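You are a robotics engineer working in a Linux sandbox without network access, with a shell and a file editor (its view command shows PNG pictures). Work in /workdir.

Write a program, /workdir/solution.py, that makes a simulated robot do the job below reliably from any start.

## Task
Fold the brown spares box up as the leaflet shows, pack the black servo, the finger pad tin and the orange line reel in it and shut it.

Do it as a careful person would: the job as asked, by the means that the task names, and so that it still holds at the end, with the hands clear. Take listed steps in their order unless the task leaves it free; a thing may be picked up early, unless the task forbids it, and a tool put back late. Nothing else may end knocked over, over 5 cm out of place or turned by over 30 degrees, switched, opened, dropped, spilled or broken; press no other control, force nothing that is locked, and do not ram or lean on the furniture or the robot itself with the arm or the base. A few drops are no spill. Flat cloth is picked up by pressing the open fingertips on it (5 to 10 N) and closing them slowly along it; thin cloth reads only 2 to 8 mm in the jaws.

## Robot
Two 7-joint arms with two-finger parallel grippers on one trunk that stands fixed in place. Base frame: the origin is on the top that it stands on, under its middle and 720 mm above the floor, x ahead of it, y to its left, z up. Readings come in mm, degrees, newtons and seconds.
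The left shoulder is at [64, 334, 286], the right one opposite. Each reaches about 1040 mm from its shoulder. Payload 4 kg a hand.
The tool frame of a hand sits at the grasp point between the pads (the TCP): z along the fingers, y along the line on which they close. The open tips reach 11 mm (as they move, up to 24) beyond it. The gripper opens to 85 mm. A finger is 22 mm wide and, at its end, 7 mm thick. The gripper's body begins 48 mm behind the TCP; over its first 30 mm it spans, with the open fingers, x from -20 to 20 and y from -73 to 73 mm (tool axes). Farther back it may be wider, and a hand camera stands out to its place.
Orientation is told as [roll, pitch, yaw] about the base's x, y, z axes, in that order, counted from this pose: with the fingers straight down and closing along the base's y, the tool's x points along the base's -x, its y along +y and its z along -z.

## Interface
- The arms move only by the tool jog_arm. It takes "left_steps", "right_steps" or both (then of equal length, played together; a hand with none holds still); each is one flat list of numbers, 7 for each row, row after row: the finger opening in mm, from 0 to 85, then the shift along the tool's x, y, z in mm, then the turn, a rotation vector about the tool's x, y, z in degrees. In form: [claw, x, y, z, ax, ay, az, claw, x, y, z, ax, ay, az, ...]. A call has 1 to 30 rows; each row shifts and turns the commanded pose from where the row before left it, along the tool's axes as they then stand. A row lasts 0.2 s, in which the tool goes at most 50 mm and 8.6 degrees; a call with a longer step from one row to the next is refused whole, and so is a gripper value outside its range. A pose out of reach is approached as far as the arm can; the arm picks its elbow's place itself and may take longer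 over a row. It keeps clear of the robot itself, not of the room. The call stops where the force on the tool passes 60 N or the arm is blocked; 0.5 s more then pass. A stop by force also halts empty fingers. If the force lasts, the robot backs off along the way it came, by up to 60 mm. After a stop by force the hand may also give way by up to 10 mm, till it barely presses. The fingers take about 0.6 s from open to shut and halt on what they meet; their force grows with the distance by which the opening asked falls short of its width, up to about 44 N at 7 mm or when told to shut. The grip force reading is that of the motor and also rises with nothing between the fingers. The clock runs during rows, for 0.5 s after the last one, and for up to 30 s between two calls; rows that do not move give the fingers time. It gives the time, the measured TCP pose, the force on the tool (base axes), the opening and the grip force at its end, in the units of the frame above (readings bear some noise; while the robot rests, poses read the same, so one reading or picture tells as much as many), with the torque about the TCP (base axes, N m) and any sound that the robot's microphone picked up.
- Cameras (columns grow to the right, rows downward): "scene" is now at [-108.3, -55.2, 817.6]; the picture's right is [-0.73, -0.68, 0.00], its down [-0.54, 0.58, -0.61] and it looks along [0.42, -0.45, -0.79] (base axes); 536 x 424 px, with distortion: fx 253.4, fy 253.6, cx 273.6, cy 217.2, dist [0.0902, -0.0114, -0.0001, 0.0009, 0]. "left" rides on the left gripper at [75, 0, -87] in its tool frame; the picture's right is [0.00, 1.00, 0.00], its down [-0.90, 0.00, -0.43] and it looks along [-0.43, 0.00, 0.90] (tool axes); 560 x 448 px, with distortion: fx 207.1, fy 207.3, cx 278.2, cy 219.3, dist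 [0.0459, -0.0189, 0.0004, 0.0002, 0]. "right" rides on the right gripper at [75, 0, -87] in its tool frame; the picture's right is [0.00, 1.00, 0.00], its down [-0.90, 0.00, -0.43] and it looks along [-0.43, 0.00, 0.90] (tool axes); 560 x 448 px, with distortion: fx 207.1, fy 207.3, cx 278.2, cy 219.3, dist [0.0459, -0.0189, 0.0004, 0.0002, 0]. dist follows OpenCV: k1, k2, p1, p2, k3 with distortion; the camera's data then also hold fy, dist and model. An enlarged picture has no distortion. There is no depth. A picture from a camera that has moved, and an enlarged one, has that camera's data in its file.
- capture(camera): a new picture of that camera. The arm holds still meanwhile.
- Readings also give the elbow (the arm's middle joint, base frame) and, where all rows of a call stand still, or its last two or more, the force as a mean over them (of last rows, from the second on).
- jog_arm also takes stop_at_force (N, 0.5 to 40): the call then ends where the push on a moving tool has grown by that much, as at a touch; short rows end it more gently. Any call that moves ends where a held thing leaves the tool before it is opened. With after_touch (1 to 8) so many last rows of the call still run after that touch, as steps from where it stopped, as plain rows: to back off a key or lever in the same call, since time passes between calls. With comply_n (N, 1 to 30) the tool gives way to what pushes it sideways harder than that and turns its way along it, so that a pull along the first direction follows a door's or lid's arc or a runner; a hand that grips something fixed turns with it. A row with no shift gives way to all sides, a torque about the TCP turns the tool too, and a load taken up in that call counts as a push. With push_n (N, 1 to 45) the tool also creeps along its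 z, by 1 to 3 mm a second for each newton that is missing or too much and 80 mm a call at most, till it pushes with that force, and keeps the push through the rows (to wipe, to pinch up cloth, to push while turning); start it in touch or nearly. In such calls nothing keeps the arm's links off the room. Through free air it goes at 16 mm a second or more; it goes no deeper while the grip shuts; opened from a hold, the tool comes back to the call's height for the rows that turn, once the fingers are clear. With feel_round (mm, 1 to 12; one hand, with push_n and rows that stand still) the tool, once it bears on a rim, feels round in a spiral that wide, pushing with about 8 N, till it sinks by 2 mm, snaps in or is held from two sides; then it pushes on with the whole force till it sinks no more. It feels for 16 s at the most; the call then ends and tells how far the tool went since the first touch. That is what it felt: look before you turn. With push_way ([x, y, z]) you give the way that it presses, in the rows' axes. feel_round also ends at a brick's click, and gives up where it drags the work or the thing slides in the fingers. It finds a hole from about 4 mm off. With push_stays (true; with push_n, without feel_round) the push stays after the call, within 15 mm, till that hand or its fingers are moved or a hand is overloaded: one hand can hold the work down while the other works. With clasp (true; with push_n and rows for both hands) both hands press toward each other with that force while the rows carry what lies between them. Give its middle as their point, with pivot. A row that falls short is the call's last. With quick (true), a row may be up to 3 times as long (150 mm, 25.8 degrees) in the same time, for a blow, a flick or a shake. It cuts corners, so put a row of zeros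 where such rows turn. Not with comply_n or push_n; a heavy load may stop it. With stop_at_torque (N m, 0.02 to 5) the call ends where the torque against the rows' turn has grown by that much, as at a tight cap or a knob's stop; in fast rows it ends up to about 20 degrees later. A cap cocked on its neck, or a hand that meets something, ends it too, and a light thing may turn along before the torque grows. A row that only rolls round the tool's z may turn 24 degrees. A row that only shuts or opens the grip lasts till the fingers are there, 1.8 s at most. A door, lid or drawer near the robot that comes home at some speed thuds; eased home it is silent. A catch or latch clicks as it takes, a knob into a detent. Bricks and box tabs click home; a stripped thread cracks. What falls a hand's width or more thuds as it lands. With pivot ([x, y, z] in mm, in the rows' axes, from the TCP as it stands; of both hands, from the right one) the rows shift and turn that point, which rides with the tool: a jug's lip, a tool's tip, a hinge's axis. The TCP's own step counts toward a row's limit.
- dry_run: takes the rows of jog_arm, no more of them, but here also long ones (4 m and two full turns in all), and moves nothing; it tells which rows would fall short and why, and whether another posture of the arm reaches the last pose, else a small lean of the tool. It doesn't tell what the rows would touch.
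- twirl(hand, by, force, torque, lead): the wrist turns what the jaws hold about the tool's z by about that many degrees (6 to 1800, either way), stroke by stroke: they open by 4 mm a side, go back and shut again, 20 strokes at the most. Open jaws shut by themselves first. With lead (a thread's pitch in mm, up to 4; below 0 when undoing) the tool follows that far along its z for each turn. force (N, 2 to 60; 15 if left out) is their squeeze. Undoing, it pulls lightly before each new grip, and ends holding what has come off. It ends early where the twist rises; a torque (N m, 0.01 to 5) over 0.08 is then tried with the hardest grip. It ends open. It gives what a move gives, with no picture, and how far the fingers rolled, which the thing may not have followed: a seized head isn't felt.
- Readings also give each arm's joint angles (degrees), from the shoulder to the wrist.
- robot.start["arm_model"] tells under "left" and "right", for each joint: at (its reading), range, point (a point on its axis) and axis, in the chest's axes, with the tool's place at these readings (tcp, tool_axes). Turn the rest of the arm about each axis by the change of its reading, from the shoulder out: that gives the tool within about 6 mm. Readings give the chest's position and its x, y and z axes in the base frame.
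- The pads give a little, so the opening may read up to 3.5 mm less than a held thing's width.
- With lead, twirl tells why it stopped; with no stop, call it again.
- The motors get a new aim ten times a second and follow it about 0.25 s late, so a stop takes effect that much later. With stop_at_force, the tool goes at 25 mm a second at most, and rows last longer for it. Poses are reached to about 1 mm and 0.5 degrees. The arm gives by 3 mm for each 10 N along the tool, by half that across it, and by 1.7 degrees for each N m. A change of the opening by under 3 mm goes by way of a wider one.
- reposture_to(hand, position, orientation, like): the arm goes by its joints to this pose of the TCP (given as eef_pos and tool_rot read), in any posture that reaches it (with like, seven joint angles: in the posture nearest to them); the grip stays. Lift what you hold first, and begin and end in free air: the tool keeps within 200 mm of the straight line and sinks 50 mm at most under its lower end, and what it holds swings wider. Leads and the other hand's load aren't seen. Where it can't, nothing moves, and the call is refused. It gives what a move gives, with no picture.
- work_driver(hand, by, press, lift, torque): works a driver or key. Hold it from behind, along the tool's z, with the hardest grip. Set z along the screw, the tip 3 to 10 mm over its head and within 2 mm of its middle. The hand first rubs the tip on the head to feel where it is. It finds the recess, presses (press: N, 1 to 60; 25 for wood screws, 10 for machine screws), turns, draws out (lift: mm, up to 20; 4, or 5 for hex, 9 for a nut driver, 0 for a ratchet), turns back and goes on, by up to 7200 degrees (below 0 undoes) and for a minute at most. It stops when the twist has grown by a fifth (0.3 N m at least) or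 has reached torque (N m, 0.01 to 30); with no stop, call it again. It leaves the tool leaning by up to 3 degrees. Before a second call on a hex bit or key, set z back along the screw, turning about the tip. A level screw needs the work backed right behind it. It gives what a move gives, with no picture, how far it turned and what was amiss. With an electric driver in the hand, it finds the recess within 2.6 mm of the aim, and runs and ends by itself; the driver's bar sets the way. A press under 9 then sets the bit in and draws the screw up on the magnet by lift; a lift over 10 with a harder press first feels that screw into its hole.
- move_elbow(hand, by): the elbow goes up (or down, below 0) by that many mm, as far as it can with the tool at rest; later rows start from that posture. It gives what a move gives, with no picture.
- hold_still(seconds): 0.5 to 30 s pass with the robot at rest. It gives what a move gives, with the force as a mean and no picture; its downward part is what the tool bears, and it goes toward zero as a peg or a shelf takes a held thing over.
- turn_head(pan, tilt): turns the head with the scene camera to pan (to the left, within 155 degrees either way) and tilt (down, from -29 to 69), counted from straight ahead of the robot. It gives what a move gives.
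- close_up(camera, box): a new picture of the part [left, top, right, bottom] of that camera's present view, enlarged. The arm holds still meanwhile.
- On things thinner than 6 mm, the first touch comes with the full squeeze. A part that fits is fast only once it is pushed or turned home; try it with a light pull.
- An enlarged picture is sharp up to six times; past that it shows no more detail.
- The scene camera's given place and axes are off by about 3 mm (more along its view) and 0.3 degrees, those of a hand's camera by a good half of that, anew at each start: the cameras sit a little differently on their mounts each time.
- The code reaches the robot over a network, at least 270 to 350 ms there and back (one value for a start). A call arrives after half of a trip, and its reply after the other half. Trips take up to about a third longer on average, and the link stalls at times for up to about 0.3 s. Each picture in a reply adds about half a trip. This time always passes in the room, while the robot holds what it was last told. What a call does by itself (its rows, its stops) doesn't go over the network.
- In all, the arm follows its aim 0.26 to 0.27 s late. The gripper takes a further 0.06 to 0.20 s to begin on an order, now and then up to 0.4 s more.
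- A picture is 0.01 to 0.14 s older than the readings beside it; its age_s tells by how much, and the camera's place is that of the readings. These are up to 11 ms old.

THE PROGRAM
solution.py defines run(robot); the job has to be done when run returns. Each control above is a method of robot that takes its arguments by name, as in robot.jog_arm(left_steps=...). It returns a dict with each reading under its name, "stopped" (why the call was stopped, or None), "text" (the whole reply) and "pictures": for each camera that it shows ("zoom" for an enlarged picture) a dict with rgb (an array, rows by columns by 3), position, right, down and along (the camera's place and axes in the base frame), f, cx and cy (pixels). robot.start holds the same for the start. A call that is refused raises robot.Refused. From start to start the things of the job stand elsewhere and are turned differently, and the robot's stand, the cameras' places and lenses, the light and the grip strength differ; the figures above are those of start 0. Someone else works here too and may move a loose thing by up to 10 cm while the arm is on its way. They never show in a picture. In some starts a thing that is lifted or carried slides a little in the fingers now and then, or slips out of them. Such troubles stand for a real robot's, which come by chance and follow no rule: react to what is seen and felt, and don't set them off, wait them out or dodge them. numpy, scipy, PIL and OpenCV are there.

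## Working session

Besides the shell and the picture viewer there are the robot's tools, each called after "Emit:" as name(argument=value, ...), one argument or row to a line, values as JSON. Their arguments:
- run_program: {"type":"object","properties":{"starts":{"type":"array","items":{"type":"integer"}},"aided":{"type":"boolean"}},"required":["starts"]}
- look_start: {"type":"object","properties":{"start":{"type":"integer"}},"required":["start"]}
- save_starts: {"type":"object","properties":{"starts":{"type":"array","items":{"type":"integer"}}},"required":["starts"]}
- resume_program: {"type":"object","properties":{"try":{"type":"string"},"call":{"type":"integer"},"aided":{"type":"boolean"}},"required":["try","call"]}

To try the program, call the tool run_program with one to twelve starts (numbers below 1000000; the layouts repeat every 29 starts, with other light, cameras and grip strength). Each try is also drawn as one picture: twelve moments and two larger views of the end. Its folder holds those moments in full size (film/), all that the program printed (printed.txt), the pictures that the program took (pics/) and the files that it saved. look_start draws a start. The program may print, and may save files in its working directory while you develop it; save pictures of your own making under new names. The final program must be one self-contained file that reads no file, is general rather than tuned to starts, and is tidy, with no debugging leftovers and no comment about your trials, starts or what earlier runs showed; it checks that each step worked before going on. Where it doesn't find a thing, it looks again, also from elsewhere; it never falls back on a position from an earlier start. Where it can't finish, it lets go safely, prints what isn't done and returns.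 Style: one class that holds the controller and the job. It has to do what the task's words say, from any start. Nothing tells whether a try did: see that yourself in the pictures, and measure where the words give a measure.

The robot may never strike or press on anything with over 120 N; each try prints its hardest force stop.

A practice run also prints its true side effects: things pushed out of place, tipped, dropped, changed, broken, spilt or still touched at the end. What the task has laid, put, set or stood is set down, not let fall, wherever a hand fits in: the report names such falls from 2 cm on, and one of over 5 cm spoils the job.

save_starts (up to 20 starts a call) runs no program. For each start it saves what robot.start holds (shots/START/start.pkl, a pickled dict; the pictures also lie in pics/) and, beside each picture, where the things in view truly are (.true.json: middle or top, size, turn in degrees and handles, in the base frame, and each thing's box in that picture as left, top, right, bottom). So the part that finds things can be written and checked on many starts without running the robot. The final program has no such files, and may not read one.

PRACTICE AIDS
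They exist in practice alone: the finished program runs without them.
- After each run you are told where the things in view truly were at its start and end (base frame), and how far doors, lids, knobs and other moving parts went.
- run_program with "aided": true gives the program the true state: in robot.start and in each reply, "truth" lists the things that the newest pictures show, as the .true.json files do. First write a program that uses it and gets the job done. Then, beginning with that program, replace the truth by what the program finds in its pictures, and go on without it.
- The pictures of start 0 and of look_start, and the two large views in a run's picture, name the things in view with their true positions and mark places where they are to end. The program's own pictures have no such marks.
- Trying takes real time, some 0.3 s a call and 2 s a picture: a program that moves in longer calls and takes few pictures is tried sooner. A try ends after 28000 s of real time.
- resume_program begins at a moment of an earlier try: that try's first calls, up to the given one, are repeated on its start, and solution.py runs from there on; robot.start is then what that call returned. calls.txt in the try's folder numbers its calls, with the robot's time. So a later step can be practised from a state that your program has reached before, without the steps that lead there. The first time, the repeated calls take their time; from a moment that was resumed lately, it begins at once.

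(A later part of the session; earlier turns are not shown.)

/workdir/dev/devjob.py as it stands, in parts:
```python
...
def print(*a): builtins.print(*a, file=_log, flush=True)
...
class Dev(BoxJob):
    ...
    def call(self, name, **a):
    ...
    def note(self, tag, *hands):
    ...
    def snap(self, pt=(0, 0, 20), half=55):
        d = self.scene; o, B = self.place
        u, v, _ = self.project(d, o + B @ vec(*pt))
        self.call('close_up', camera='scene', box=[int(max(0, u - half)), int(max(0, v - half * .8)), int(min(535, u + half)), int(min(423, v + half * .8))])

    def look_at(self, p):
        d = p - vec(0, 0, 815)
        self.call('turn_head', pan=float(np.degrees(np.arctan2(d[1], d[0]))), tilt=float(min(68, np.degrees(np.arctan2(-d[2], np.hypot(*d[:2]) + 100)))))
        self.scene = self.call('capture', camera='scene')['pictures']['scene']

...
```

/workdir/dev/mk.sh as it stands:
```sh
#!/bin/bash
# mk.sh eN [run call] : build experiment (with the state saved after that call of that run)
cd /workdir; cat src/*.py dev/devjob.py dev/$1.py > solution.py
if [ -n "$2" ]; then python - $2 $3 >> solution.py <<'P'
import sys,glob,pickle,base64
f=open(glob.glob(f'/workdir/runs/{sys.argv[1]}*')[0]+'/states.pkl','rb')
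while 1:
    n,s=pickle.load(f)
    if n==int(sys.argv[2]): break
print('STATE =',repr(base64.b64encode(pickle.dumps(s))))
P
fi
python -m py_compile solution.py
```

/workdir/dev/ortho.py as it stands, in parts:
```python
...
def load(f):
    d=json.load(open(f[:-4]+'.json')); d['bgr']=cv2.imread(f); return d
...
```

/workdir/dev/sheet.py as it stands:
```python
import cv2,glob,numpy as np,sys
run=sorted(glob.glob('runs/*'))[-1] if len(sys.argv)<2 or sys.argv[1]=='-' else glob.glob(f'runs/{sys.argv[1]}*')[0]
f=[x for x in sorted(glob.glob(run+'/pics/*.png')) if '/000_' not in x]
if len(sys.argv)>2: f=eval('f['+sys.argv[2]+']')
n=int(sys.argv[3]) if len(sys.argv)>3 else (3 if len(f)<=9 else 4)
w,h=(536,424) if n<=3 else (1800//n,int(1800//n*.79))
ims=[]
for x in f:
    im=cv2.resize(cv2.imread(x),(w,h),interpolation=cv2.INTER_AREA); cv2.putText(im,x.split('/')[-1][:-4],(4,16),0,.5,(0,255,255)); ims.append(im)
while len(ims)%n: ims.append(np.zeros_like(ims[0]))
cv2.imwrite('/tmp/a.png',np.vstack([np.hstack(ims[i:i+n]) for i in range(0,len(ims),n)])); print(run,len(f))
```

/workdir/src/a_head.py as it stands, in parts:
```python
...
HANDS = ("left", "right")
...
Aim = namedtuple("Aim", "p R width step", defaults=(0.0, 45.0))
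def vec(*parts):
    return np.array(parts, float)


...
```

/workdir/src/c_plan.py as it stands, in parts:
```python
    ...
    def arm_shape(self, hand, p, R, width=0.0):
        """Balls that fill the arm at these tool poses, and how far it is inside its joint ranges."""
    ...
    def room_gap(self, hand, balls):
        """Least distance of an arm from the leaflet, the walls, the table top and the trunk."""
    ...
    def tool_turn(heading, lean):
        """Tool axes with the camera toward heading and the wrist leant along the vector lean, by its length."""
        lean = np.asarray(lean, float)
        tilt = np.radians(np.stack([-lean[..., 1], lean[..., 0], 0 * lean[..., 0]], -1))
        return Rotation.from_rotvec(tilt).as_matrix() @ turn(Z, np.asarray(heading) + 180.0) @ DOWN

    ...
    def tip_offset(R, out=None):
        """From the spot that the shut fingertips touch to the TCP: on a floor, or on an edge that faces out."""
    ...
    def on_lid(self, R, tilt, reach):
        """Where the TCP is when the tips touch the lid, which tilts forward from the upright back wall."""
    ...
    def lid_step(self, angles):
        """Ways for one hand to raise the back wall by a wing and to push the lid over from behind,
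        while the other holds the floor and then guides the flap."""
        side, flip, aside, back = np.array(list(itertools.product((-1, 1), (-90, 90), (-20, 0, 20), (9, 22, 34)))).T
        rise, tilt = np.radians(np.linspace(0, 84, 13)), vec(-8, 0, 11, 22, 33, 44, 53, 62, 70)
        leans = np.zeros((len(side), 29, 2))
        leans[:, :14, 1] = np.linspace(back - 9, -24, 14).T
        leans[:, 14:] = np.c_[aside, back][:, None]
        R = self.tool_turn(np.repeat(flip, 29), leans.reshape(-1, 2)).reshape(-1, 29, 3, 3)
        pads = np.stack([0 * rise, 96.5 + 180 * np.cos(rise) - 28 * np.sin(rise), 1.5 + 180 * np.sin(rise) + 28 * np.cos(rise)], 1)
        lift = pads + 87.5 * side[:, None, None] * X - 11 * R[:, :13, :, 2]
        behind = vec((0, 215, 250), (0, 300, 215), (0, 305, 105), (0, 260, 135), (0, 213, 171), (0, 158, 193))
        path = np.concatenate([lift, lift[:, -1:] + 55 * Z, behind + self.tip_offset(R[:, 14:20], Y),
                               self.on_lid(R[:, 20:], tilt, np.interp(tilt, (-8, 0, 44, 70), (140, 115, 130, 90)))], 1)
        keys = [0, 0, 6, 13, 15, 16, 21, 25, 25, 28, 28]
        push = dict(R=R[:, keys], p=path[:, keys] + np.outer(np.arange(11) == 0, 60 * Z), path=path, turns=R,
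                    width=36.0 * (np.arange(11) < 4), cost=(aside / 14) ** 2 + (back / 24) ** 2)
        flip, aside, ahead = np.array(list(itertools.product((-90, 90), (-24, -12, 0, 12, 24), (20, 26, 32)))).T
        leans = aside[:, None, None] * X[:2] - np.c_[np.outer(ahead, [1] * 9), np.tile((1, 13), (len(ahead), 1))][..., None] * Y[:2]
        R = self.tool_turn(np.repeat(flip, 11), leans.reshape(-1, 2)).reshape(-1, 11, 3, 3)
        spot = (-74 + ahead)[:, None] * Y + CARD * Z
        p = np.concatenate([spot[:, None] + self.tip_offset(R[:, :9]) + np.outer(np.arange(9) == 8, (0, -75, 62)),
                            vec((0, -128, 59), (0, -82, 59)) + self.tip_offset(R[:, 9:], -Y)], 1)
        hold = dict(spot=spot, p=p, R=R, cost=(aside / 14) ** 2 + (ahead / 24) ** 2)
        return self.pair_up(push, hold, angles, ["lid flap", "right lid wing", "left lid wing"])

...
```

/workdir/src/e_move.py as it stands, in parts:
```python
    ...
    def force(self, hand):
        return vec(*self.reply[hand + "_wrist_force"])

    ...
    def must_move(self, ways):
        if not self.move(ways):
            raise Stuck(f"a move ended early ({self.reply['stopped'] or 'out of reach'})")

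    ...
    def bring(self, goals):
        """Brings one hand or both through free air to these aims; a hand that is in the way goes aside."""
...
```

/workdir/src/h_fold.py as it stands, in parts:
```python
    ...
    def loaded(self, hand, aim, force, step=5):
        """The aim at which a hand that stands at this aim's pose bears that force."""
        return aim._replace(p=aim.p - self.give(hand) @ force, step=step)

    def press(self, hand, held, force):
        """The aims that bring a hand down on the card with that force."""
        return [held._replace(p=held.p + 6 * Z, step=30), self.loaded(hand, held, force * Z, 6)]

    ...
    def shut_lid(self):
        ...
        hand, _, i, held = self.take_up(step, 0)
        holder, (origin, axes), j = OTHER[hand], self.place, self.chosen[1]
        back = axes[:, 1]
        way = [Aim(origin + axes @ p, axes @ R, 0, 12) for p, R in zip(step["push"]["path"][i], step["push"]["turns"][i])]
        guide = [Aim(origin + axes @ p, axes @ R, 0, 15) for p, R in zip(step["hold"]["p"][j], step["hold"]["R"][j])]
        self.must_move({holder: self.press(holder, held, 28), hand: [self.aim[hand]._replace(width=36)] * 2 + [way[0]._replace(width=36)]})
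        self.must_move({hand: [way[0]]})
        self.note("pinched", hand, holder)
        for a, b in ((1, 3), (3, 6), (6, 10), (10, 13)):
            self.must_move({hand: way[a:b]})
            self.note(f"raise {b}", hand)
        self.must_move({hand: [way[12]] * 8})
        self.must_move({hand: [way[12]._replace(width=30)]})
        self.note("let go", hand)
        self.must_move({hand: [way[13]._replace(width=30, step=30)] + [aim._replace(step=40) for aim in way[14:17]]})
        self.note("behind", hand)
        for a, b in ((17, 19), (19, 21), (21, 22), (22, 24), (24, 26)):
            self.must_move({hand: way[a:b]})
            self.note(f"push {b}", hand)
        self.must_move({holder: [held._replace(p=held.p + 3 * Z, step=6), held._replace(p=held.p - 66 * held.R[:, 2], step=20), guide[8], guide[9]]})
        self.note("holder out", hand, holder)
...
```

Emit:
resume_program(
  try="026_start17",
  call=98,
  aided=true,
)

```text
start 17: the program ran to its end; ended at 569 s after 137 calls; force stops 0; side effects: none; picture: runs/039_start17/film.png
truly, at the start (base frame, mm): brown spares box middle [259.0, 289.0, 2.0], turned 17.0 degrees; black servo middle [91.0, -174.0, 10.0], turned -64.0 degrees; brown spares box inside top [258.0, 291.0, 3.0], turned 17.0 degrees; finger pad tin middle [96.0, 142.0, 10.0], turned 12.0 degrees; orange line reel middle [238.0, -94.0, 10.0], turned 108.0 degrees; leaflet middle [530.0, 357.0, 133.0], turned -88.0 degrees; brown spares box right lid wing middle [288.0, 551.0, 2.0], turned to 0.0 degrees (shut 90.0, open 0.0); brown spares box inner wall middle [311.0, 121.0, 2.0], turned to 0.0 degrees (shut 90.0, open 0.0); brown spares box right back ear middle [333.0, 439.0, 2.0], turned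 to 0.0 degrees (shut 90.0, open 0.0); brown spares box wall top middle [303.0, 147.0, 2.0], turned to -0.0 degrees (shut 90.0, open 0.0); brown spares box front wall middle [295.0, 173.0, 2.0], turned to -0.0 degrees (shut 90.0, open 0.0); brown spares box right front ear middle [406.0, 207.0, 2.0], turned to -0.0 degrees (shut 90.0, open 0.0); brown spares box left front ear middle [185.0, 138.0, 2.0], turned to -0.0 degrees (shut 90.0, open 0.0); brown spares box right side middle [370.0, 324.0, 2.0], turned to 0.0 degrees (shut 90.0, open 0.0); brown spares box lid middle [188.0, 516.0, 2.0], turned to 0.0 degrees (shut 90.0, open 0.0); brown spares box back wall middle [223.0, 405.0, 2.0], turned to -0.0 degrees (shut 90.0, open 0.0)
truly, at the end (base frame, mm): brown spares box middle [362.0, -122.0, 2.0], turned 15.0 degrees; brown spares box inside top [362.0, -121.0, 3.0], turned 15.0 degrees; finger pad tin middle [322.0, -145.0, 13.0], turned 106.0 degrees; orange line reel middle [407.0, -123.0, 13.0], turned -62.0 degrees; brown spares box right side middle [451.0, -99.0, 26.0], turned to 89.7 degrees (shut 90.0, open 0.0); brown spares box right back ear middle [400.0, -15.0, 26.0], turned to 89.5 degrees (shut 90.0, open 0.0); brown spares box right front ear middle [447.0, -196.0, 26.0], turned to 89.6 degrees (shut 90.0, open 0.0); brown spares box wall top middle [386.0, -213.0, 51.0], turned to 79.7 degrees (shut 90.0, open 0.0); brown spares box inner wall middle [385.0, -209.0, 28.0], turned to 99.3 degrees (shut 90.0, open 0.0); brown spares box front wall middle [387.0, -216.0, 26.0], turned to 89.5 degrees (shut 90.0, open 0.0); brown spares box left back ear middle [277.0, -49.0, 26.0], turned to 91.1 degrees (shut 90.0, open 0.0); brown spares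 box left lid wing middle [220.0, 89.0, 20.0], turned to 101.6 degrees (shut 90.0, open 0.0); brown spares box back wall middle [331.0, -5.0, 2.0], turned to 0.0 degrees (shut 90.0, open 0.0); brown spares box left side middle [274.0, -146.0, 26.0], turned to 90.6 degrees (shut 90.0, open 0.0); brown spares box lid middle [301.0, 107.0, 2.0], turned to -0.0 degrees (shut 90.0, open 0.0); brown spares box right lid wing middle [380.0, 132.0, 20.0], turned to 102.0 degrees (shut 90.0, open 0.0)
truly, parts that move: brown spares box right lid wing turns from 90 (shut) to 0 (open) degrees: 0 at the start, 0 to 172 on the way, 102 at the end; brown spares box inner wall turns from 90 (shut) to 0 (open) degrees: 0 at the start, 0 to 109.1 on the way, 99.3 at the end; brown spares box right back ear turns from 90 (shut) to 0 (open) degrees: 0 at the start, -41.4 to 158.7 on the way, 89.5 at the end; brown spares box wall top turns from 90 (shut) to 0 (open) degrees: -0 at the start, -0 to 98.3 on the way, 79.7 at the end; brown spares box front wall turns from 90 (shut) to 0 (open) degrees: -0 at the start, -0.1 to 90.5 on the way, 89.5 at the end; brown spares box right front ear turns from 90 (shut) to 0 (open) degrees: -0 at the start, -41.4 to 152 on the way, 89.6 at the end; brown spares box left front ear turns from 90 (shut) to 0 (open) degrees: -0 at the start, -41 to 158.8 on the way, 89.6 at the end; brown spares box right side turns from 90 (shut) to 0 (open) degrees: 0 at the start, 0 to 94 on the way, 89.7 at the end
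```

```bash
cd /workdir; cat $(ls -d runs/*|tail -1)/log.txt | cut -c1-170 | grep -v "down:\|push:\|upright" | tail -70
```

```text
110 252 swept: r tip[ 52.8 -64.4   8.8] e[-1 -4  2] F[-2 -4  7] | RS94 RFE152
112 256 done: r tip[  57.2 -126.5   74.8] e[ 0 -3 -1] F[0 1 0] | RS92 RFE86
  plan 33 right push x [-1.  -0.1 -0. ] z [ 0.   0.2 -1. ] [-143.   -95.1   92.8] hold [ 0. 70.  3.] x [ 0.7 -0.7 -0. ] z [-0.  0. -1.]
116 273 swept: r tip[-56.1 -55.    7.7] e[-1 -1  0] F[ 1 -1  3] | LFE159
118 278 done: r tip[ -61.8 -124.3   74.8] e[-2 -1 -1] F[ 0 -1  0] | LFE90
  plan 19 left push x [-1.  -0.1  0.2] z [-0.2 -0.1 -1. ] [144.1  98.7  93.9] hold [  0. -70.   3.] x [-0.7 -0.7 -0.3] z [ 0.2  0.2 -1. ]
elbow left 46 -32.1 -14.3
123 294 swept: l tip[47.9 56.3  8.1] e[0 0 0] F[-2  0  4] | RBE159
125 299 done: l tip[ 55.6 123.1  73. ] e[-1  0 -3] F[1 0 0] | RBE90
  plan 33 left push x [-1.   0.1 -0.1] z [ 0.1 -0.  -1. ] [-140.9   96.6   92.5] hold [  0. -70.   3.] x [-0.7 -0.7 -0.3] z [ 0.2  0.2 -1. ]
129 312 swept: l tip[-53.3  59.3   4.8] e[ 0 -1 -2] F[1 0 4] | LBE162
131 317 done: l tip[-55.1 122.8  73.8] e[ 2 -1 -2] F[0 0 0] | LS80 LBE91
132 box 316.7 [299.8 -27.1  48. ] expected [301.8 -28.1  48. ]
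  plan 29 right push x [-0. -1. -0.] z [ 0.  0. -1.] [  15.  -222.4   25.4] hold [15. 75.  3.] x [-0.7 -0.7  0. ] z [ 0.2 -0.2 -1. ]
137 332 pried: r tip[  16.1 -197.5   34.7] e[  2 -12   5] F[  1 -13   7] | WT19 IW25
138 334 seat: r tip[  15.1 -217.4    2.7] e[ 0 -2  0] F[0 0 0] | WT5 IW8
139 340 rolled: r tip[ 14.8 -91.6  65.5] e[ 0  0 -1] F[ 1 -1  3] | RS89 FW64 WT69 IW24 RFE88
140 345 over: r tip[ 14.  -53.2  43.1] e[ 0 -1  0] F[0 0 3] | LS91 FW90 WT89 IW20 RFE90
142 349 home -70 10 4: r tip[ 15.1 -57.5   8.8] e[ 0  4 -1] F[0 2 2] | WT98 IW55
143 350 home -71 9 14: r tip[ 14.6 -62.1   8.9] e[-1  6 -2] F[-1  7  2] | IW61
144 352 home -79 13 24: r tip[ 14.2 -65.4  11.4] e[-2 16 -5] F[ 0 23 -2] | WT93 IW67
145 354 home -87 20 26: r tip[ 14.9 -75.7  18.4] e[-1 15 -5] F[ 0 20 -5] | lid-1 WT72 IW101
146 355 home -87 20 9: r tip[ 15.1 -76.3  18.2] e[ 0  5 -3] F[ 0  6 -3] | IW103
147 357 home -89 9 9: r tip[ 15.4 -75.5  10.1] e[1 7 2] F[-1 10  7] | 
148 358 home -89 9 14: r tip[ 15.3 -75.7  10.1] e[ 0 10 -1] F[-1 13  5] | 
149 360 home -89 13 24: r tip[ 15.2 -79.9  11.3] e[-1 12 -5] F[-1 14 -3] | IW109
150 361 home -89 20 26: r tip[ 14.7 -79.5  17.1] e[-1 14 -7] F[ 3 20 -6] | BW2 lid0 | box [ 1. -2.] 0.0 2
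151 363 home -91 20 9: r tip[ 14.4 -79.9  15.4] e[-1  5 -6] F[ 2  7 -4] |  | box [ 1. -2.] 0.0 1
152 364 home -92 9 9: r tip[ 14.9 -80.2   8.6] e[0 6 0] F[-1  9  4] | lid-1 WT78 IW102 | box [-0. -3.] 0.0 
153 365 home -94 9 14: r tip[ 14.9 -80.5   8.6] e[ 0 10 -3] F[-1 14  1] |  | box [-0. -3.] 0.0 
154 367 home -89 13 24: r tip[ 14.5 -80.1  10.5] e[-1 12 -6] F[ 0 19 -6] |  | box [-0. -3.] 0.0 1
155 368 home -89 20 26: r tip[ 14.4 -79.9  16.1] e[-1 13 -8] F[ 0 20 -7] | lid0 | box [-0. -3.] 0.0 2
156 370 home -91 20 9: r tip[ 14.3 -79.9  16.5] e[-1  6 -4] F[ 0  7 -4] |  | box [-0. -3.] 0.0 1
157 371 home -92 9 9: r tip[ 15.3 -80.6   7.1] e[ 1  6 -1] F[0 6 3] | lid-1 | box [-0. -3.] 0.0 
158 373 let go: r tip[ 15.8 -57.9   8.2] e[ 1  1 -1] F[0 0 0] | WT80 IW99 | box [-0. -3.] 0.0 
159 376 done: r tip[ 14.9 -58.   72.5] e[-1  0 -3] F[0 0 1] | BW0 lid0
160 box 375.5 [300.8 -26.1  48. ] expected [299.8 -27.1  48. ]
165 black servo 390.5 [ 1.7 45.9 13. ]
171 finger pad tin 406.6 [-44.6 -13.2  13. ]
elbow left 58 42.0 17.9
178 orange line reel 430.9 [ 47.5 -12.4  13. ]
182 440 pinched: l tip[93.  -0.1 21.2] e[ 2  0 -5] F[0 0 0] | 
183 445 slid: l tip[  42.  -152.7   22.6] e[ 2  0 -3] F[-1  0  0] |  | box [ -50. -148.] -3.0 
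186 box 448.4 [ 380.9 -158.9   45. ] expected [ 380. -160.   45.]
  plan 30 right push x [ 1. -0. -0.] z [-0.  0. -1.] [152.4 268.   25.4] hold [-52.5 268.    3. ] x [-0.7  0.7 -0.3] z [ 0.3 -0.1 -0.9]
191 466 pried: r tip[132.7 268.7  22.8] e[13  1  6] F[20 -2  6] | RLW35
193 474 over 172.3: r tip[ 68.4 269.    6.3] e[2 1 4] F[ 2 -1  8] | RLW172
194 475 over 173.1: r tip[ 68.4 269.    5.9] e[ 2  1 10] F[-1 -2 23] | 
195 476 over 173.1: r tip[ 68.1 269.    5.9] e[ 2  1 15] F[-4 -1 35] | 
196 477 over 173.3: r tip[ 68.2 269.    5.8] e[ 2  1 20] F[-5 -1 46] | 
198 484 done: r tip[ 67.4 268.2  74.8] e[-1 -1 -1] F[0 0 0] | RLW102
199 box 483.9 [ 380.4 -157.4   44.5] expected [ 380.9 -158.9   45. ]
  plan 13 right push x [-1. -0. -0.] z [ 0.  -0.4 -0.9] [-152.4  259.8   25.9] hold [ 52.5 232.    3. ] x [ 1.  -0.   0.1] z [ 0.1  0.2 -1. ]
elbow right 99 -61.7 -19.2
elbow left 60 41.7 15.5
207 513 pried: r tip[-132.2  250.    23.4] e[-8 -2 -1] F[-16   0   3] | LLW33
209 519 over 173.9: r tip[-69.6 249.6   7. ] e[-1  0  2] F[-4  0  6] | LLW172
210 521 over 175.6: r tip[-69.3 249.6   6.2] e[-1  0  6] F[-6  0 20] | 
211 522 over 175.8: r tip[-69.3 249.5   6.1] e[-1  0  8] F[-6  2 25] | 
212 523 over 176.0: r tip[-69.3 249.5   6. ] e[-1  0 11] F[-8  2 30] | 
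214 528 done: r tip[-70.7 249.4  76.3] e[-1  0 -1] F[0 1 0] | LLW102
215 box 528.3 [ 381.3 -157.5   44.6] expected [ 380.4 -157.4   44.5]
  plan 29 right push x [ 0.  1. -0.] z [ 0. -0. -1.] [  0.  394.4  25.4] hold [ 22.5 165.    3. ] x [ 0.9  0.  -0.3] z [-0.3  0.1 -0.9]
220 542 pried: r tip[ -0.9 373.3  23. ] e[ 1 12  3] F[-1 20  8] | LF35
222 550 over 109.9: r tip[ -1.5 329.3  28.8] e[-1  2  0] F[-2  4  1] | LF113
223 552 done: r tip[ -3.7 328.8  82.8] e[-2  0 -1] F[-1  1  0] | LF57
224 box 552.1 [ 380.3 -156.5   44.6] expected [ 381.3 -157.5   44.6]
228 561 pinched: l tip[92.6  1.7 22.4] e[ 1  2 -4] F[-1  0  0] | 
229 564 slid: l tip[91.5 78.  22.4] e[ 1  1 -4] F[0 1 3] |  | box [ 11. 122.] -29.6 
232 box 566.5 [340.  -39.9  15. ] expected [340. -40.  15.]
```

```bash
cd /workdir; cat runs/036*/log.txt | cut -c1-230 | tail -14; grep -n -i "click" runs/039*/calls.txt runs/039*/printed.txt | head; python - <<'E'
import pickle
for r in ('036','039'):
    import glob
    f=open(glob.glob(f'/workdir/runs/{r}*')[0]+'/calls.pkl','rb')
    while 1:
        try: n,a,b,c=pickle.load(f)
        except EOFError: break
        if c.get('heard'): print(r,c['time'],c['heard'])
E
```

```text
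149 345 home -89 20 9: r tip[ 14.4 -78.1  17.9] e[-1  3 -3] F[0 6 0] | LS90 LBE78 RBE81 RS90 FW90 LFE90 WT74 IW106 RFE90 | box [ 1. -1.] 0.0 
150 346 home -92 9 9: r tip[ 15.1 -77.9   7.5] e[ 1  6 -1] F[0 9 5] | LS90 LBE78 RBE81 RS90 FW90 LFE90 WT80 IW100 RFE90 | box [ 1. -1.] 0.0  heard: click, click
151 348 home -93 9 14: r tip[ 15.1 -77.9   7.5] e[ 0 10 -4] F[ 1 16 -1] | LS90 LBE78 RBE81 RS90 FW90 LFE90 WT80 IW100 RFE90 | box [ 1. -1.] 0.0 
152 349 home -89 13 24: r tip[ 14.5 -78.3   9.4] e[-1 12 -7] F[ 2 19 -6] | LS90 LBE78 RBE81 RS90 FW90 LFE90 WT80 IW100 RFE90 | box [ 1. -1.] 0.0 
153 351 home -89 20 26: r tip[ 13.7 -77.8  16.3] e[-2 14 -7] F[ 0 22 -8] | BW2 LS90 LBE78 RBE81 RS90 FW90 LFE90 WT80 IW100 RFE90 | box [ 1. -1.] 0.0 2
154 352 home -91 20 9: r tip[ 13.8 -77.9  15.9] e[-1  5 -5] F[ 0  7 -4] | BW2 LS90 LBE78 RBE81 RS90 FW90 LFE90 WT80 IW100 RFE90 | box [ 1. -1.] 0.0 1
155 354 home -92 9 9: r tip[ 14.  -78.2   9. ] e[0 6 1] F[-1 10  5] | LS90 LBE78 RBE81 RS90 FW90 LFE90 WT80 IW100 RFE90 | box [ 1. -1.] 0.0 
156 355 home -93 9 14: r tip[ 14.  -78.4   9. ] e[-1 10 -2] F[-2 15  2] | LS90 LBE78 RBE81 RS90 FW90 LFE90 WT80 IW100 RFE90 | box [ 1. -1.] 0.0 
157 356 home -89 13 24: r tip[ 13.9 -78.3  10.7] e[-2 12 -6] F[ 2 19 -7] | LS90 LBE78 RBE81 RS90 FW90 LFE90 WT80 IW100 RFE90 | box [ 1. -1.] 0.0 1
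158 358 home -89 20 26: r tip[ 13.7 -77.9  15.5] e[-2 14 -8] F[ 1 19 -7] | BW2 LS90 LBE78 RBE81 RS90 FW90 LFE90 WT80 IW100 RFE90 | box [ 1. -1.] 0.0 2
159 359 home -91 20 9: r tip[ 15.3 -78.8  18. ] e[ 0  5 -3] F[0 6 0] | LS90 LBE78 RBE81 RS90 FW90 LFE90 WT82 IW99 RFE90 | box [ 1. -1.] 0.0 
160 361 home -93 9 9: r tip[ 15.5 -78.8   7.9] e[ 1  6 -1] F[ 2 10  5] | LS90 LBE78 RBE81 RS90 FW90 LFE90 WT82 IW98 RFE90 | box [ 1. -1.] 0.0 
161 362 let go: r tip[ 14.6 -58.1   8.5] e[ 0 -1 -1] F[0 0 0] | LS90 LBE78 RBE81 RS90 FW90 LFE90 WT82 IW97 RFE90 | box [ 1. -1.] 0.0 
162 365 done: r tip[ 13.2 -60.4  74.3] e[-1 -2 -1] F[ 0 -1  1] | LS90 LBE78 RBE81 RS90 FW90 LFE90 WT82 IW97 RFE90 | box [1. 1.] 0.0 
036 346.4 click, click
```

```bash
cd /workdir; ls runs/039*/pics | tail -4; python - <<'E'
from PIL import Image
import glob
f=sorted(glob.glob('/workdir/runs/039*/pics/*zoom*.png'))[-1]; im=Image.open(f); print(f,im.size); im.save('/tmp/a.png')
E
```

```text
280_scene.json
280_scene.png
281_zoom.json
281_zoom.png
/workdir/runs/039_start17/pics/281_zoom.png (536, 421)
```

View /tmp/a.png

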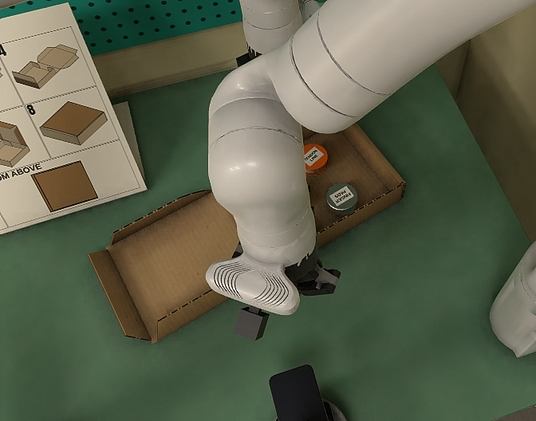

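```bash
cd /workdir
cat > dev/e14.py <<'E'
def poke(j, pt, force):
    o, B = j.place; best = (-99,)
    for h in HANDS:
        for hd in (90, -90):
            for lx in (-20, 0, 20):
                R = B @ j.tool_turn(hd, vec(lx, 0)); p = o + B @ vec(*pt) + j.tip_offset(R)
                balls, ease = j.arm_shape(h, p, R); s = min(ease, j.room_gap(h, balls), 30) - abs(lx) / 2
                if s > best[0]: best = (s, h, p, R)
    s, h, p, R = best
    j.bring({h: Aim(p + 50 * Z, R)})
    for f in force:
        j.must_move({h: j.press(h, Aim(p, R), f) if f == force[0] else [j.loaded(h, Aim(p, R), f * Z)]}); j.note(f'poke {f}', h)
    j.must_move({h: [Aim(p + 50 * Z, R, 0, 20)]}); j.note('off', h)


def run(robot):
    j = Dev(robot); j.nh = 2
    real = 'Fake' not in str(type(robot))
    try:
        poke(j, (0, -93, 52), (8, 16, 26))
        j.shut_lid()
        j.call('hold_still', seconds=10); j.note('later')
        j.look_at(j.place[0]); j.snap((0, 0, 20), 60); j.note('end')
    except Exception:
        print(traceback.format_exc())
E
bash dev/mk.sh e14 039 232; python dev/fake.py 17 2>&1 | cut -c1-130 | tail -40
```

```text
235 8 poke 8: l tip[ -0.7 -93.4  47.5] e[0 0 0] F[0 0 0] | RBE0 RS0 FW0 LFE0 WT0 RLW0 IW0 RFE0 | box [  7. 424.] 2.0 
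236 9 poke 16: l tip[ -1.5 -93.8  43.1] e[0 0 0] F[0 0 0] |  | box [  7. 424.] 2.0 
237 10 poke 26: l tip[ -2.4 -94.4  37.5] e[0 0 0] F[0 0 0] |  | box [  7. 424.] 2.0 
238 12 off: l tip[  0. -93. 102.] e[0 0 0] F[0 0 0] |  | box [  7. 424.] 2.0 
  plan 12 left push x [-0.  -1.   0.2] z [ 0.  -0.2 -1. ] [ 87.5 279.  100.2] hold [  0. -54.   3.] x [-0.  -0.9 -0.3] z [-0.2  0.
242 21 pinched: l tip[ 87.5 273.5  16.6] e[0 0 0] F[0 0 0] r tip[ -2.1 -55.3  -8.8] e[0 0 0] F[0 0 0] |  | box [  7. 424.] 2.0 
243 23 raise 3: l tip[ 87.5 262.7  59.1] e[0 0 0] F[0 0 0] |  | box [  7. 424.] 2.0 
244 25 raise 6: l tip[ 87.5 228.2 114.4] e[0 0 0] F[0 0 0] |  | box [  7. 424.] 2.0 
245 28 raise 10: l tip[ 87.5 156.2 161.7] e[0 0 0] F[0 0 0] |  | box [  7. 424.] 2.0 
246 30 raise 13: l tip[ 87.5  92.2 171.1] e[0 0 0] F[0 0 0] |  | box [  7. 424.] 2.0 
248 33 let go: l tip[ 87.5  92.1 171.6] e[0 0 0] F[0 0 0] w30.0/0.1 |  | box [  7. 424.] 2.0 
249 37 behind: l tip[ -0.  315.6 111.1] e[0 0 0] F[0 0 0] |  | box [  7. 424.] 2.0 
250 40 push 19: l tip[ -0.  223.6 177.1] e[0 0 0] F[0 0 0] |  | box [  7. 424.] 2.0 
251 43 push 21: l tip[ -0.  128.1 187.8] e[0 0 0] F[0 0 0] |  | box [  7. 424.] 2.0 
252 44 push 22: l tip[ -0.  108.6 165.9] e[0 0 0] F[0 0 0] |  | box [  7. 424.] 2.0 
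253 46 push 24: l tip[ -0.   60.4 168.4] e[0 0 0] F[0 0 0] |  | box [  7. 424.] 2.0 
254 48 push 26: l tip[ -0.   11.8 149.8] e[0 0 0] F[0 0 0] |  | box [  7. 424.] 2.0 
255 52 holder out: l tip[ -0.   11.8 149.8] e[0 0 0] F[0 0 0] r tip[  -0.  -139.    60.5] e[0 0 0] F[0 0 0] |  | box [  7. 424.] 2
256 54 over: l tip[ -0.    7.5 125.8] e[0 0 0] F[0 0 0] |  | box [  7. 424.] 2.0 
257 55 over: l tip[ -0.    8.4 103.1] e[0 0 0] F[0 0 0] |  | box [  7. 424.] 2.0 
258 56 over: l tip[-0.  13.3 85.3] e[0 0 0] F[0 0 0] |  | box [  7. 424.] 2.0 
259 58 tuck: l tip[-0.3 13.1 83.7] e[0 0 0] F[0 0 0] r tip[  -0.3 -111.9   60.6] e[0 0 0] F[0 0 0] |  | box [  7. 424.] 2.0 
260 60 tuck: l tip[-0.3 13.1 83.7] e[0 0 0] F[0 0 0] r tip[ -0.4 -91.2  62.9] e[0 0 0] F[0 0 0] |  | box [  7. 424.] 2.0 
261 62 lower 74: l tip[-0.6 11.  76.9] e[0 0 0] F[0 0 0] r tip[ -0.4 -91.2  62.9] e[0 0 0] F[0 0 0] |  | box [  7. 424.] 2.0 
262 63 lower 78: l tip[-0.6  9.3 71.6] e[0 0 0] F[0 0 0] r tip[ -0.4 -91.2  62.9] e[0 0 0] F[0 0 0] |  | box [  7. 424.] 2.0 
263 64 lower 82: l tip[-0.6  7.9 66.2] e[0 0 0] F[0 0 0] r tip[ -0.4 -95.2  62.9] e[0 0 0] F[0 0 0] |  | box [  7. 424.] 2.0 
264 66 lower 85: l tip[-0.6  7.1 62.1] e[0 0 0] F[0 0 0] r tip[  -0.4 -116.2   62.9] e[0 0 0] F[0 0 0] |  | box [  7. 424.] 2.0 
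265 68 lower 90: l tip[-0.6  6.2 55.2] e[0 0 0] F[0 0 0] r tip[  -0.4 -116.2   62.9] e[0 0 0] F[0 0 0] |  | box [  7. 424.] 2.0 
266 70 done: l tip[ -0.6   6.2 110.2] e[0 0 0] F[0 0 0] r tip[  -0.4 -116.2  117.9] e[0 0 0] F[0 0 0] |  | box [  7. 424.] 2.0 
267 70 later: |  | box [  7. 424.] 2.0 
270 70 end: |  | box [  7. 424.] 2.0 
 0.4677715301513672
```

Emit:
resume_program(
  try="039_start17",
  call=232,
  aided=true,
)

```text
start 17: the program ran to its end; ended at 649 s after 38 calls; force stops 0; side effects: none; picture: runs/040_start17/film.png
truly, at the start (base frame, mm): brown spares box middle [259.0, 289.0, 2.0], turned 17.0 degrees; black servo middle [91.0, -174.0, 10.0], turned -64.0 degrees; brown spares box inside top [258.0, 291.0, 3.0], turned 17.0 degrees; finger pad tin middle [96.0, 142.0, 10.0], turned 12.0 degrees; orange line reel middle [238.0, -94.0, 10.0], turned 108.0 degrees; leaflet middle [530.0, 357.0, 133.0], turned -88.0 degrees; brown spares box right lid wing middle [288.0, 551.0, 2.0], turned to 0.0 degrees (shut 90.0, open 0.0); brown spares box inner wall middle [311.0, 121.0, 2.0], turned to 0.0 degrees (shut 90.0, open 0.0); brown spares box right back ear middle [333.0, 439.0, 2.0], turned to 0.0 degrees (shut 90.0, open 0.0); brown spares box wall top middle [303.0, 147.0, 2.0], turned to -0.0 degrees (shut 90.0, open 0.0); brown spares box front wall middle [295.0, 173.0, 2.0], turned to -0.0 degrees (shut 90.0, open 0.0); brown spares box right front ear middle [406.0, 207.0, 2.0], turned to -0.0 degrees (shut 90.0, open 0.0); brown spares box left front ear middle [185.0, 138.0, 2.0], turned to -0.0 degrees (shut 90.0, open 0.0); brown spares box right side middle [370.0, 324.0, 2.0], turned to 0.0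 degrees (shut 90.0, open 0.0); brown spares box lid middle [188.0, 516.0, 2.0], turned to 0.0 degrees (shut 90.0, open 0.0); brown spares box back wall middle [223.0, 405.0, 2.0], turned to -0.0 degrees (shut 90.0, open 0.0)
truly, at the end (base frame, mm): brown spares box middle [363.0, -123.0, 2.0], turned 15.0 degrees; black servo middle [353.0, -77.0, 13.0], turned -95.0 degrees; brown spares box inside top [362.0, -121.0, 3.0], turned 15.0 degrees; finger pad tin middle [323.0, -147.0, 13.0], turned 105.0 degrees; orange line reel middle [407.0, -124.0, 13.0], turned -61.0 degrees; brown spares box wall top middle [387.0, -213.0, 50.0], turned to 91.2 degrees (shut 90.0, open 0.0); brown spares box front wall middle [388.0, -216.0, 26.0], turned to 89.4 degrees (shut 90.0, open 0.0); brown spares box inner wall middle [386.0, -209.0, 26.0], turned to 87.9 degrees (shut 90.0, open 0.0); brown spares box right front ear middle [447.0, -197.0, 26.0], turned to 89.6 degrees (shut 90.0, open 0.0); brown spares box right side middle [451.0, -99.0, 26.0], turned to 89.7 degrees (shut 90.0, open 0.0); brown spares box right back ear middle [401.0, -16.0, 26.0], turned to 89.4 degrees (shut 90.0, open 0.0); brown spares box left side middle [274.0, -146.0, 26.0], turned to 89.9 degrees (shut 90.0, open 0.0); brown spares box left back ear middle [277.0, -49.0, 26.0], turned to 89.5 degrees (shut 90.0, open 0.0); brown spares box back wall middle [332.0, -7.0, 10.0], turned to 19.7 degrees (shut 90.0, open 0.0); brown spares box lid middle [304.0, 100.0, 44.0], turned to -3.1 degrees (shut 90.0, open 0.0); brown spares box right lid wing middle [388.0, 120.0, 63.0], turned to 89.7 degrees (shut 90.0, open 0.0)
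truly, parts that move: brown spares box right lid wing turns from 90 (shut) to 0 (open) degrees: 0 at the start, 0 to 172 on the way, 89.7 at the end; brown spares box inner wall turns from 90 (shut) to 0 (open) degrees: 0 at the start, 0 to 108.6 on the way, 87.9 at the end; brown spares box right back ear turns from 90 (shut) to 0 (open) degrees: 0 at the start, -41.4 to 158.2 on the way, 89.4 at the end; brown spares box wall top turns from 90 (shut) to 0 (open) degrees: -0 at the start, -0 to 98 on the way, 91.2 at the end; brown spares box front wall turns from 90 (shut) to 0 (open) degrees: -0 at the start, -0.1 to 90.5 on the way, 89.4 at the end; brown spares box right front ear turns from 90 (shut) to 0 (open) degrees: -0 at the start, -41.4 to 148.4 on the way, 89.6 at the end; brown spares box left front ear turns from 90 (shut) to 0 (open) degrees: -0 at the start, -41 to 159.4 on the way, 89.6 at the end; brown spares box right side turns from 90 (shut) to 0 (open) degrees: 0 at the start, 0 to 93.6 on the way, 89.7 at the end
```

```bash
cd /workdir; cat $(ls -d runs/*|tail -1)/log.txt | cut -c1-200 | tail -70
```

```text
235 574 poke 8: l tip[ -0.2 -94.3  52.1] e[ 0 -3  6] F[-2 -1 14] | LBE89 WT83 IW96 heard: click, click
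236 575 poke 16: l tip[ -0.4 -94.3  51.4] e[ 1 -5 12] F[-2  1 21] | WT88 IW91
237 576 poke 26: l tip[ -0.4 -94.3  51.1] e[ 1 -7 19] F[-1  2 29] | WT91 IW88
238 578 off: l tip[  0.4 -93.9  98.2] e[ 0 -1 -4] F[1 0 0] | 
  plan 12 left push x [-0.  -1.   0.2] z [ 0.  -0.2 -1. ] [ 87.5 279.  100.2] hold [  0. -54.   3.] x [-0.  -0.9 -0.3] z [-0.2  0.3 -0.9]
242 588 pinched: l tip[ 86.6 273.7  12.9] e[-1  0 -4] F[ 1 -1  0] r tip[ -0.8 -53.7   6. ] e[ 3  0 10] F[-1 -1 24] | RLW90 LF56
243 589 raise 3: l tip[ 86.9 266.2  52.9] e[-1  3 -6] F[ 0  4 -2] | lid-4
244 591 raise 6: l tip[ 87.7 233.5 111.7] e[ 0  5 -3] F[ 2  6 -1] | lid-3
245 594 raise 10: l tip[ 87.7 161.1 163. ] e[0 4 1] F[1 7 7] | BW66
246 596 raise 13: l tip[ 87.7  95.1 174.5] e[0 2 3] F[2 4 9] | BW90 lid-6
248 601 let go: l tip[ 87.8  96.6 174.9] e[0 4 3] F[ 0 -1  0] w30.1/0.0 | BW25 lid-2
249 605 behind: l tip[ -1.3 318.2 108.3] e[-1  3 -3] F[ 0 -1  0] | lid-3
250 608 push 19: l tip[  0.8 224.4 173.6] e[ 1  1 -3] F[0 0 0] | 
251 610 push 21: l tip[ -0.8 127.7 184.5] e[-1  0 -3] F[0 1 0] | BW20
252 612 push 22: l tip[ -1.  109.9 163.1] e[-1  1 -3] F[0 0 0] | 
253 614 push 24: l tip[  0.7  59.6 164.7] e[ 1 -1 -4] F[ 0 -1  0] | 
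254 616 push 26: l tip[ -1.   12.3 147.1] e[-1  1 -3] F[0 0 0] | 
255 619 holder out: l tip[ -0.9  12.2 147.1] e[-1  0 -3] F[1 0 0] r tip[   1.2 -139.4   58.5] e[ 1  0 -2] F[-1 -1  0] | 
256 620 over: l tip[  0.1   7.1 122.5] e[ 0  0 -3] F[0 0 0] | 
257 622 over: l tip[-0.7  9.3 99.9] e[-1  1 -3] F[ 0 -1  1] | 
258 623 over: l tip[ 1.1 12.4 81.6] e[ 1 -1 -4] F[ 0  0 -1] | 
259 625 tuck: l tip[ 0.6 13.7 80.9] e[ 1  0 -3] F[ 0  1 -1] r tip[   1.2 -111.6   59.6] e[ 1  0 -1] F[ 0 -1  0] | 
260 627 tuck: l tip[ 0.6 13.7 81. ] e[ 1  0 -3] F[0 0 0] r tip[  0.6 -91.   61. ] e[ 1  0 -2] F[0 0 0] | 
261 628 lower 74: l tip[-0.1 11.5 74.1] e[ 0 -1 -3] F[ 0  0 -1] r tip[  0.6 -90.9  61.1] e[ 1  0 -2] F[0 0 0] | 
262 629 lower 78: l tip[-0.4 10.6 69.3] e[ 0  0 -2] F[0 0 0] r tip[  0.6 -90.9  61.1] e[ 1  0 -2] F[0 0 0] | 
263 630 lower 82: l tip[ 0.3  9.2 62.9] e[ 1  0 -3] F[1 0 1] r tip[  1.1 -94.4  61.1] e[ 1  1 -2] F[1 0 0] | 
264 632 lower 85: l tip[-0.1  9.3 58.3] e[ 0  1 -4] F[-1  0  0] r tip[   0.2 -115.7   61.9] e[ 0  1 -1] F[0 0 0] | 
265 634 lower 90: l tip[-0.3  8.1 51.7] e[ 0  1 -3] F[0 0 0] r tip[   0.4 -115.6   62.1] e[ 1  1 -1] F[ 0  0 -1] | 
266 636 done: l tip[ -1.1   8.6 103. ] e[-1  1 -4] F[ 0 -1  0] r tip[   0.4 -115.7  116.2] e[ 0  0 -1] F[0 0 0] | 
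267 647 later: | 
270 648 end: | 
```

```bash
cd /workdir
python - <<'E'
import re
s=open('/workdir/src/c_plan.py').read()
a=s.index("        rise, tilt = np.radians(np.linspace(0, 84, 13))"); b=s.index("        keys = [0, 0, 6, 13")
s=s[:a]+'''        wall, lid = np.radians([(0, 0), (12, 0), (24, 0), (36, 0), (48, 0), (60, 2), (72, 4), (85, 6), (86, 14), (66, 34), (45, 54), (26, 72), (34, 34)]).T
        tilt = vec(-8, 0, 11, 22, 33, 44, 53, 62, 70)
        leans = np.zeros((len(side), 29, 2))
        leans[:, :14, 1] = np.linspace(back - 9, -26, 9).T[:, [0, 1, 2, 3, 4, 5, 6, 7, 8, 8, 8, 8, 7, 7]]
        leans[:, 14:] = np.c_[aside, back][:, None]
        R = self.tool_turn(np.repeat(flip, 29), leans.reshape(-1, 2)).reshape(-1, 29, 3, 3)
        rise = wall + lid
        pads = np.stack([0 * rise, 96.5 + 49.4 * np.cos(wall) + 131 * np.cos(rise) - 28 * np.sin(rise),
                         1.5 + 49.4 * np.sin(wall) + 131 * np.sin(rise) + 28 * np.cos(rise)], 1)
        lift = pads + 87.5 * side[:, None, None] * X - 11 * R[:, :13, :, 2]
        behind = vec((0, 215, 262), (0, 280, 245), (0, 275, 150), (0, 225, 160), (0, 185, 178), (0, 150, 188))
        path = np.concatenate([lift, lift[:, -1:] + 75 * Z, behind + self.tip_offset(R[:, 14:20], Y),
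                               self.on_lid(R[:, 20:], tilt, np.interp(tilt, (-8, 0, 44, 70), (140, 115, 130, 90)))], 1)
'''+s[b:]
open('/workdir/src/c_plan.py','w').write(s)
s=open('/workdir/src/h_fold.py').read()
a=s.index("        for a, b in ((1, 3), (3, 6)"); b=s.index("        self.must_move({hand: [way[12]._replace(width=30)]})")
s=s[:a]+'''        self.must_move({hand: way[1:9] + way[8:9] * 8})
        self.note("raised", hand)
        self.must_move({hand: way[9:12]})
        self.note("creased", hand)
        self.must_move({hand: way[12:13]})
        self.note("back", hand)
'''+s[b:]
open('/workdir/src/h_fold.py','w').write(s)
E
bash dev/mk.sh e14 039 232; python dev/fake.py 17 2>&1 | cut -c1-110 | grep -i "plan\|error\|stuck\|end"
```

```text
  plan 12 left push x [-0.  -1.   0.2] z [ 0.  -0.2 -1. ] [ 87.5 279.4 100.2] hold [  0. -54.   3.] x [-0.  -0
269 72 end: |  | box [  7. 424.] 2.0 
```

Emit:
resume_program(
  try="039_start17",
  call=232,
  aided=true,
)

```text
start 17: the program ran to its end; ended at 595 s after 11 calls; force stops 0; side effects: kit box is still touched; kit box right dust is still touched; kit box flap is still touched; picture: runs/041_start17/film.png
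truly, at the start (base frame, mm): brown spares box middle [259.0, 289.0, 2.0], turned 17.0 degrees; black servo middle [91.0, -174.0, 10.0], turned -64.0 degrees; brown spares box inside top [258.0, 291.0, 3.0], turned 17.0 degrees; finger pad tin middle [96.0, 142.0, 10.0], turned 12.0 degrees; orange line reel middle [238.0, -94.0, 10.0], turned 108.0 degrees; leaflet middle [530.0, 357.0, 133.0], turned -88.0 degrees; brown spares box right lid wing middle [288.0, 551.0, 2.0], turned to 0.0 degrees (shut 90.0, open 0.0); brown spares box inner wall middle [311.0, 121.0, 2.0], turned to 0.0 degrees (shut 90.0, open 0.0); brown spares box right back ear middle [333.0, 439.0, 2.0], turned to 0.0 degrees (shut 90.0, open 0.0); brown spares box wall top middle [303.0, 147.0, 2.0], turned to -0.0 degrees (shut 90.0, open 0.0); brown spares box front wall middle [295.0, 173.0, 2.0], turned to -0.0 degrees (shut 90.0, open 0.0); brown spares box right front ear middle [406.0, 207.0, 2.0], turned to -0.0 degrees (shut 90.0, open 0.0); brown spares box left front ear middle [185.0, 138.0, 2.0], turned to -0.0 degrees (shut 90.0, open 0.0); brown spares box right side middle [370.0, 324.0, 2.0], turned to 0.0 degrees (shut 90.0, open 0.0); brown spares box lid middle [188.0, 516.0, 2.0], turned to 0.0 degrees (shut 90.0, open 0.0); brown spares box back wall middle [223.0, 405.0, 2.0], turned to -0.0 degrees (shut 90.0, open 0.0)
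truly, at the end (base frame, mm): brown spares box middle [363.0, -123.0, 1.0], turned 15.0 degrees; black servo middle [353.0, -77.0, 13.0], turned -95.0 degrees; brown spares box inside top [362.0, -121.0, 3.0], turned 15.0 degrees; finger pad tin middle [323.0, -147.0, 12.0], turned 105.0 degrees; orange line reel middle [407.0, -124.0, 12.0], turned -61.0 degrees; brown spares box inner wall middle [386.0, -210.0, 26.0], turned to 87.9 degrees (shut 90.0, open 0.0); brown spares box front wall middle [388.0, -217.0, 26.0], turned to 89.4 degrees (shut 90.0, open 0.0); brown spares box wall top middle [387.0, -213.0, 50.0], turned to 91.3 degrees (shut 90.0, open 0.0); brown spares box right lid wing middle [428.0, -30.0, 145.0], turned to 89.8 degrees (shut 90.0, open 0.0); brown spares box right front ear middle [447.0, -197.0, 26.0], turned to 89.6 degrees (shut 90.0, open 0.0); brown spares box lid flap middle [344.0, -50.0, 247.0], turned to 44.8 degrees (shut 90.0, open 0.0); brown spares box lid middle [339.0, -33.0, 142.0], turned to 1.5 degrees (shut 90.0, open 0.0); brown spares box right side middle [451.0, -100.0, 26.0], turned to 89.7 degrees (shut 90.0, open 0.0); brown spares box left side middle [274.0, -146.0, 26.0], turned to 89.9 degrees (shut 90.0, open 0.0); brown spares box back wall middle [338.0, -30.0, 26.0], turned to 90.5 degrees (shut 90.0, open 0.0); brown spares box right back ear middle [401.0, -17.0, 26.0], turned to 90.0 degrees (shut 90.0, open 0.0)
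truly, parts that move: brown spares box right lid wing turns from 90 (shut) to 0 (open) degrees: 0 at the start, 0 to 101.9 on the way, 89.8 at the end; brown spares box inner wall turns from 90 (shut) to 0 (open) degrees: 0 at the start, 0 to 98.8 on the way, 87.9 at the end; brown spares box right back ear turns from 90 (shut) to 0 (open) degrees: 0 at the start, 0 to 90 on the way, 90 at the end; brown spares box wall top turns from 90 (shut) to 0 (open) degrees: -0 at the start, -0 to 91.3 on the way, 91.3 at the end; brown spares box front wall turns from 90 (shut) to 0 (open) degrees: -0 at the start, -0 to 89.5 on the way, 89.4 at the end; brown spares box right front ear turns from 90 (shut) to 0 (open) degrees: -0 at the start, -0 to 89.6 on the way, 89.6 at the end; brown spares box left front ear turns from 90 (shut) to 0 (open) degrees: -0 at the start, -0 to -0 on the way, -0 at the end; brown spares box right side turns from 90 (shut) to 0 (open) degrees: 0 at the start, 0 to 89.7 on the way, 89.7 at the end
```

```bash
cd /workdir; cat $(ls -d runs/*|tail -1)/log.txt | cut -c1-200 | tail -n +6
```

```text
242 588 pinched: l tip[ 86.6 274.1  13.2] e[-1  0 -3] F[ 1 -1  0] r tip[ -0.5 -53.6   6.1] e[ 3  0 10] F[ 0  0 24] | RLW90 LF56
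Traceback (most recent call last):
  File "solution.py", line 1112, in run
    j.shut_lid()
    ~~~~~~~~~~^^
  File "solution.py", line 960, in shut_lid
    self.must_move({hand: way[1:9] + way[8:9] * 8})
    ~~~~~~~~~~~~~~^^^^^^^^^^^^^^^^^^^^^^^^^^^^^^^^^
  File "solution.py", line 497, in must_move
    raise Stuck(f"a move ended early ({self.reply['stopped'] or 'out of reach'})")
<run_path>.Stuck: a move ended early (out of reach)
```

```bash
cd /workdir; cat > dev/last.py <<'E'
import pickle,glob,sys,numpy as np
d=sorted(glob.glob('/workdir/runs/*'))[-1] if len(sys.argv)<2 or sys.argv[1]=='-' else glob.glob(f'/workdir/runs/{sys.argv[1]}*')[0]
f=open(d+'/calls.pkl','rb'); L=[]
while 1:
    try: L.append(pickle.load(f))
    except EOFError: break
for n,a,b,c in L[-int(sys.argv[2]) if len(sys.argv)>2 else -1:]:
    print(n,{k:(len(v)//7 if 'steps' in k else v) for k,v in a.items()}); print(c['text'][:1100])
E
python dev/last.py; python dev/sheet.py 2>/dev/null; ls $(ls -d runs/*|tail -1)/film | tail -3
```

```text
jog_arm {'left_steps': 30}
time: 594.5
left_eef_pos: [430.0, -36.1, 193.9]
left_tool_rot: [-0.1, -22.9, 105.1]
left_wrist_force: [-1.1, 2.6, 10.6]
left_wrist_torque: [0.69, 0.3, 0.06]
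left_gripper_width: 2.7
left_grip_force: 33.6
left_joint angles: [45.7, 50.7, -11.1, 53.8, 16.7, 97.7, 19.6]
left_elbow: [294.7, 102.6, 551.4]
left hand out of reach, approached as far as the arm can: row 29 (row 29: the arm would meet the other arm; short by 8.0 mm and 2.0 degrees)
right_eef_pos: [382.3, -181.2, 28.1]
right_tool_rot: [12.2, -20.1, 103.2]
right_wrist_force: [-0.9, -1.2, 24.4]
right_wrist_torque: [-0.09, 0.09, 0.01]
right_gripper_width: 0.0
right_grip_force: 29.0
right_joint angles: [25.2, 43.9, 24.2, 113.7, -45.1, 52.1, -42.8]
right_elbow: [327.3, -212.2, 586.0]
left joints allow a turn about the tool's z of: [170.0, -30.0]
chest position: [-0.1, -0.1, 285.7]
chest axes: [[1.0, 0.0, 0.0004], [0.0, 1.0, -0.0002], [-0.0004, 0.0002, 1.0]]
head pan, tilt: [-7.2, 58.3]
runs/041_start17 1
09_595s.png
10_595s.png
11_595s.png
```

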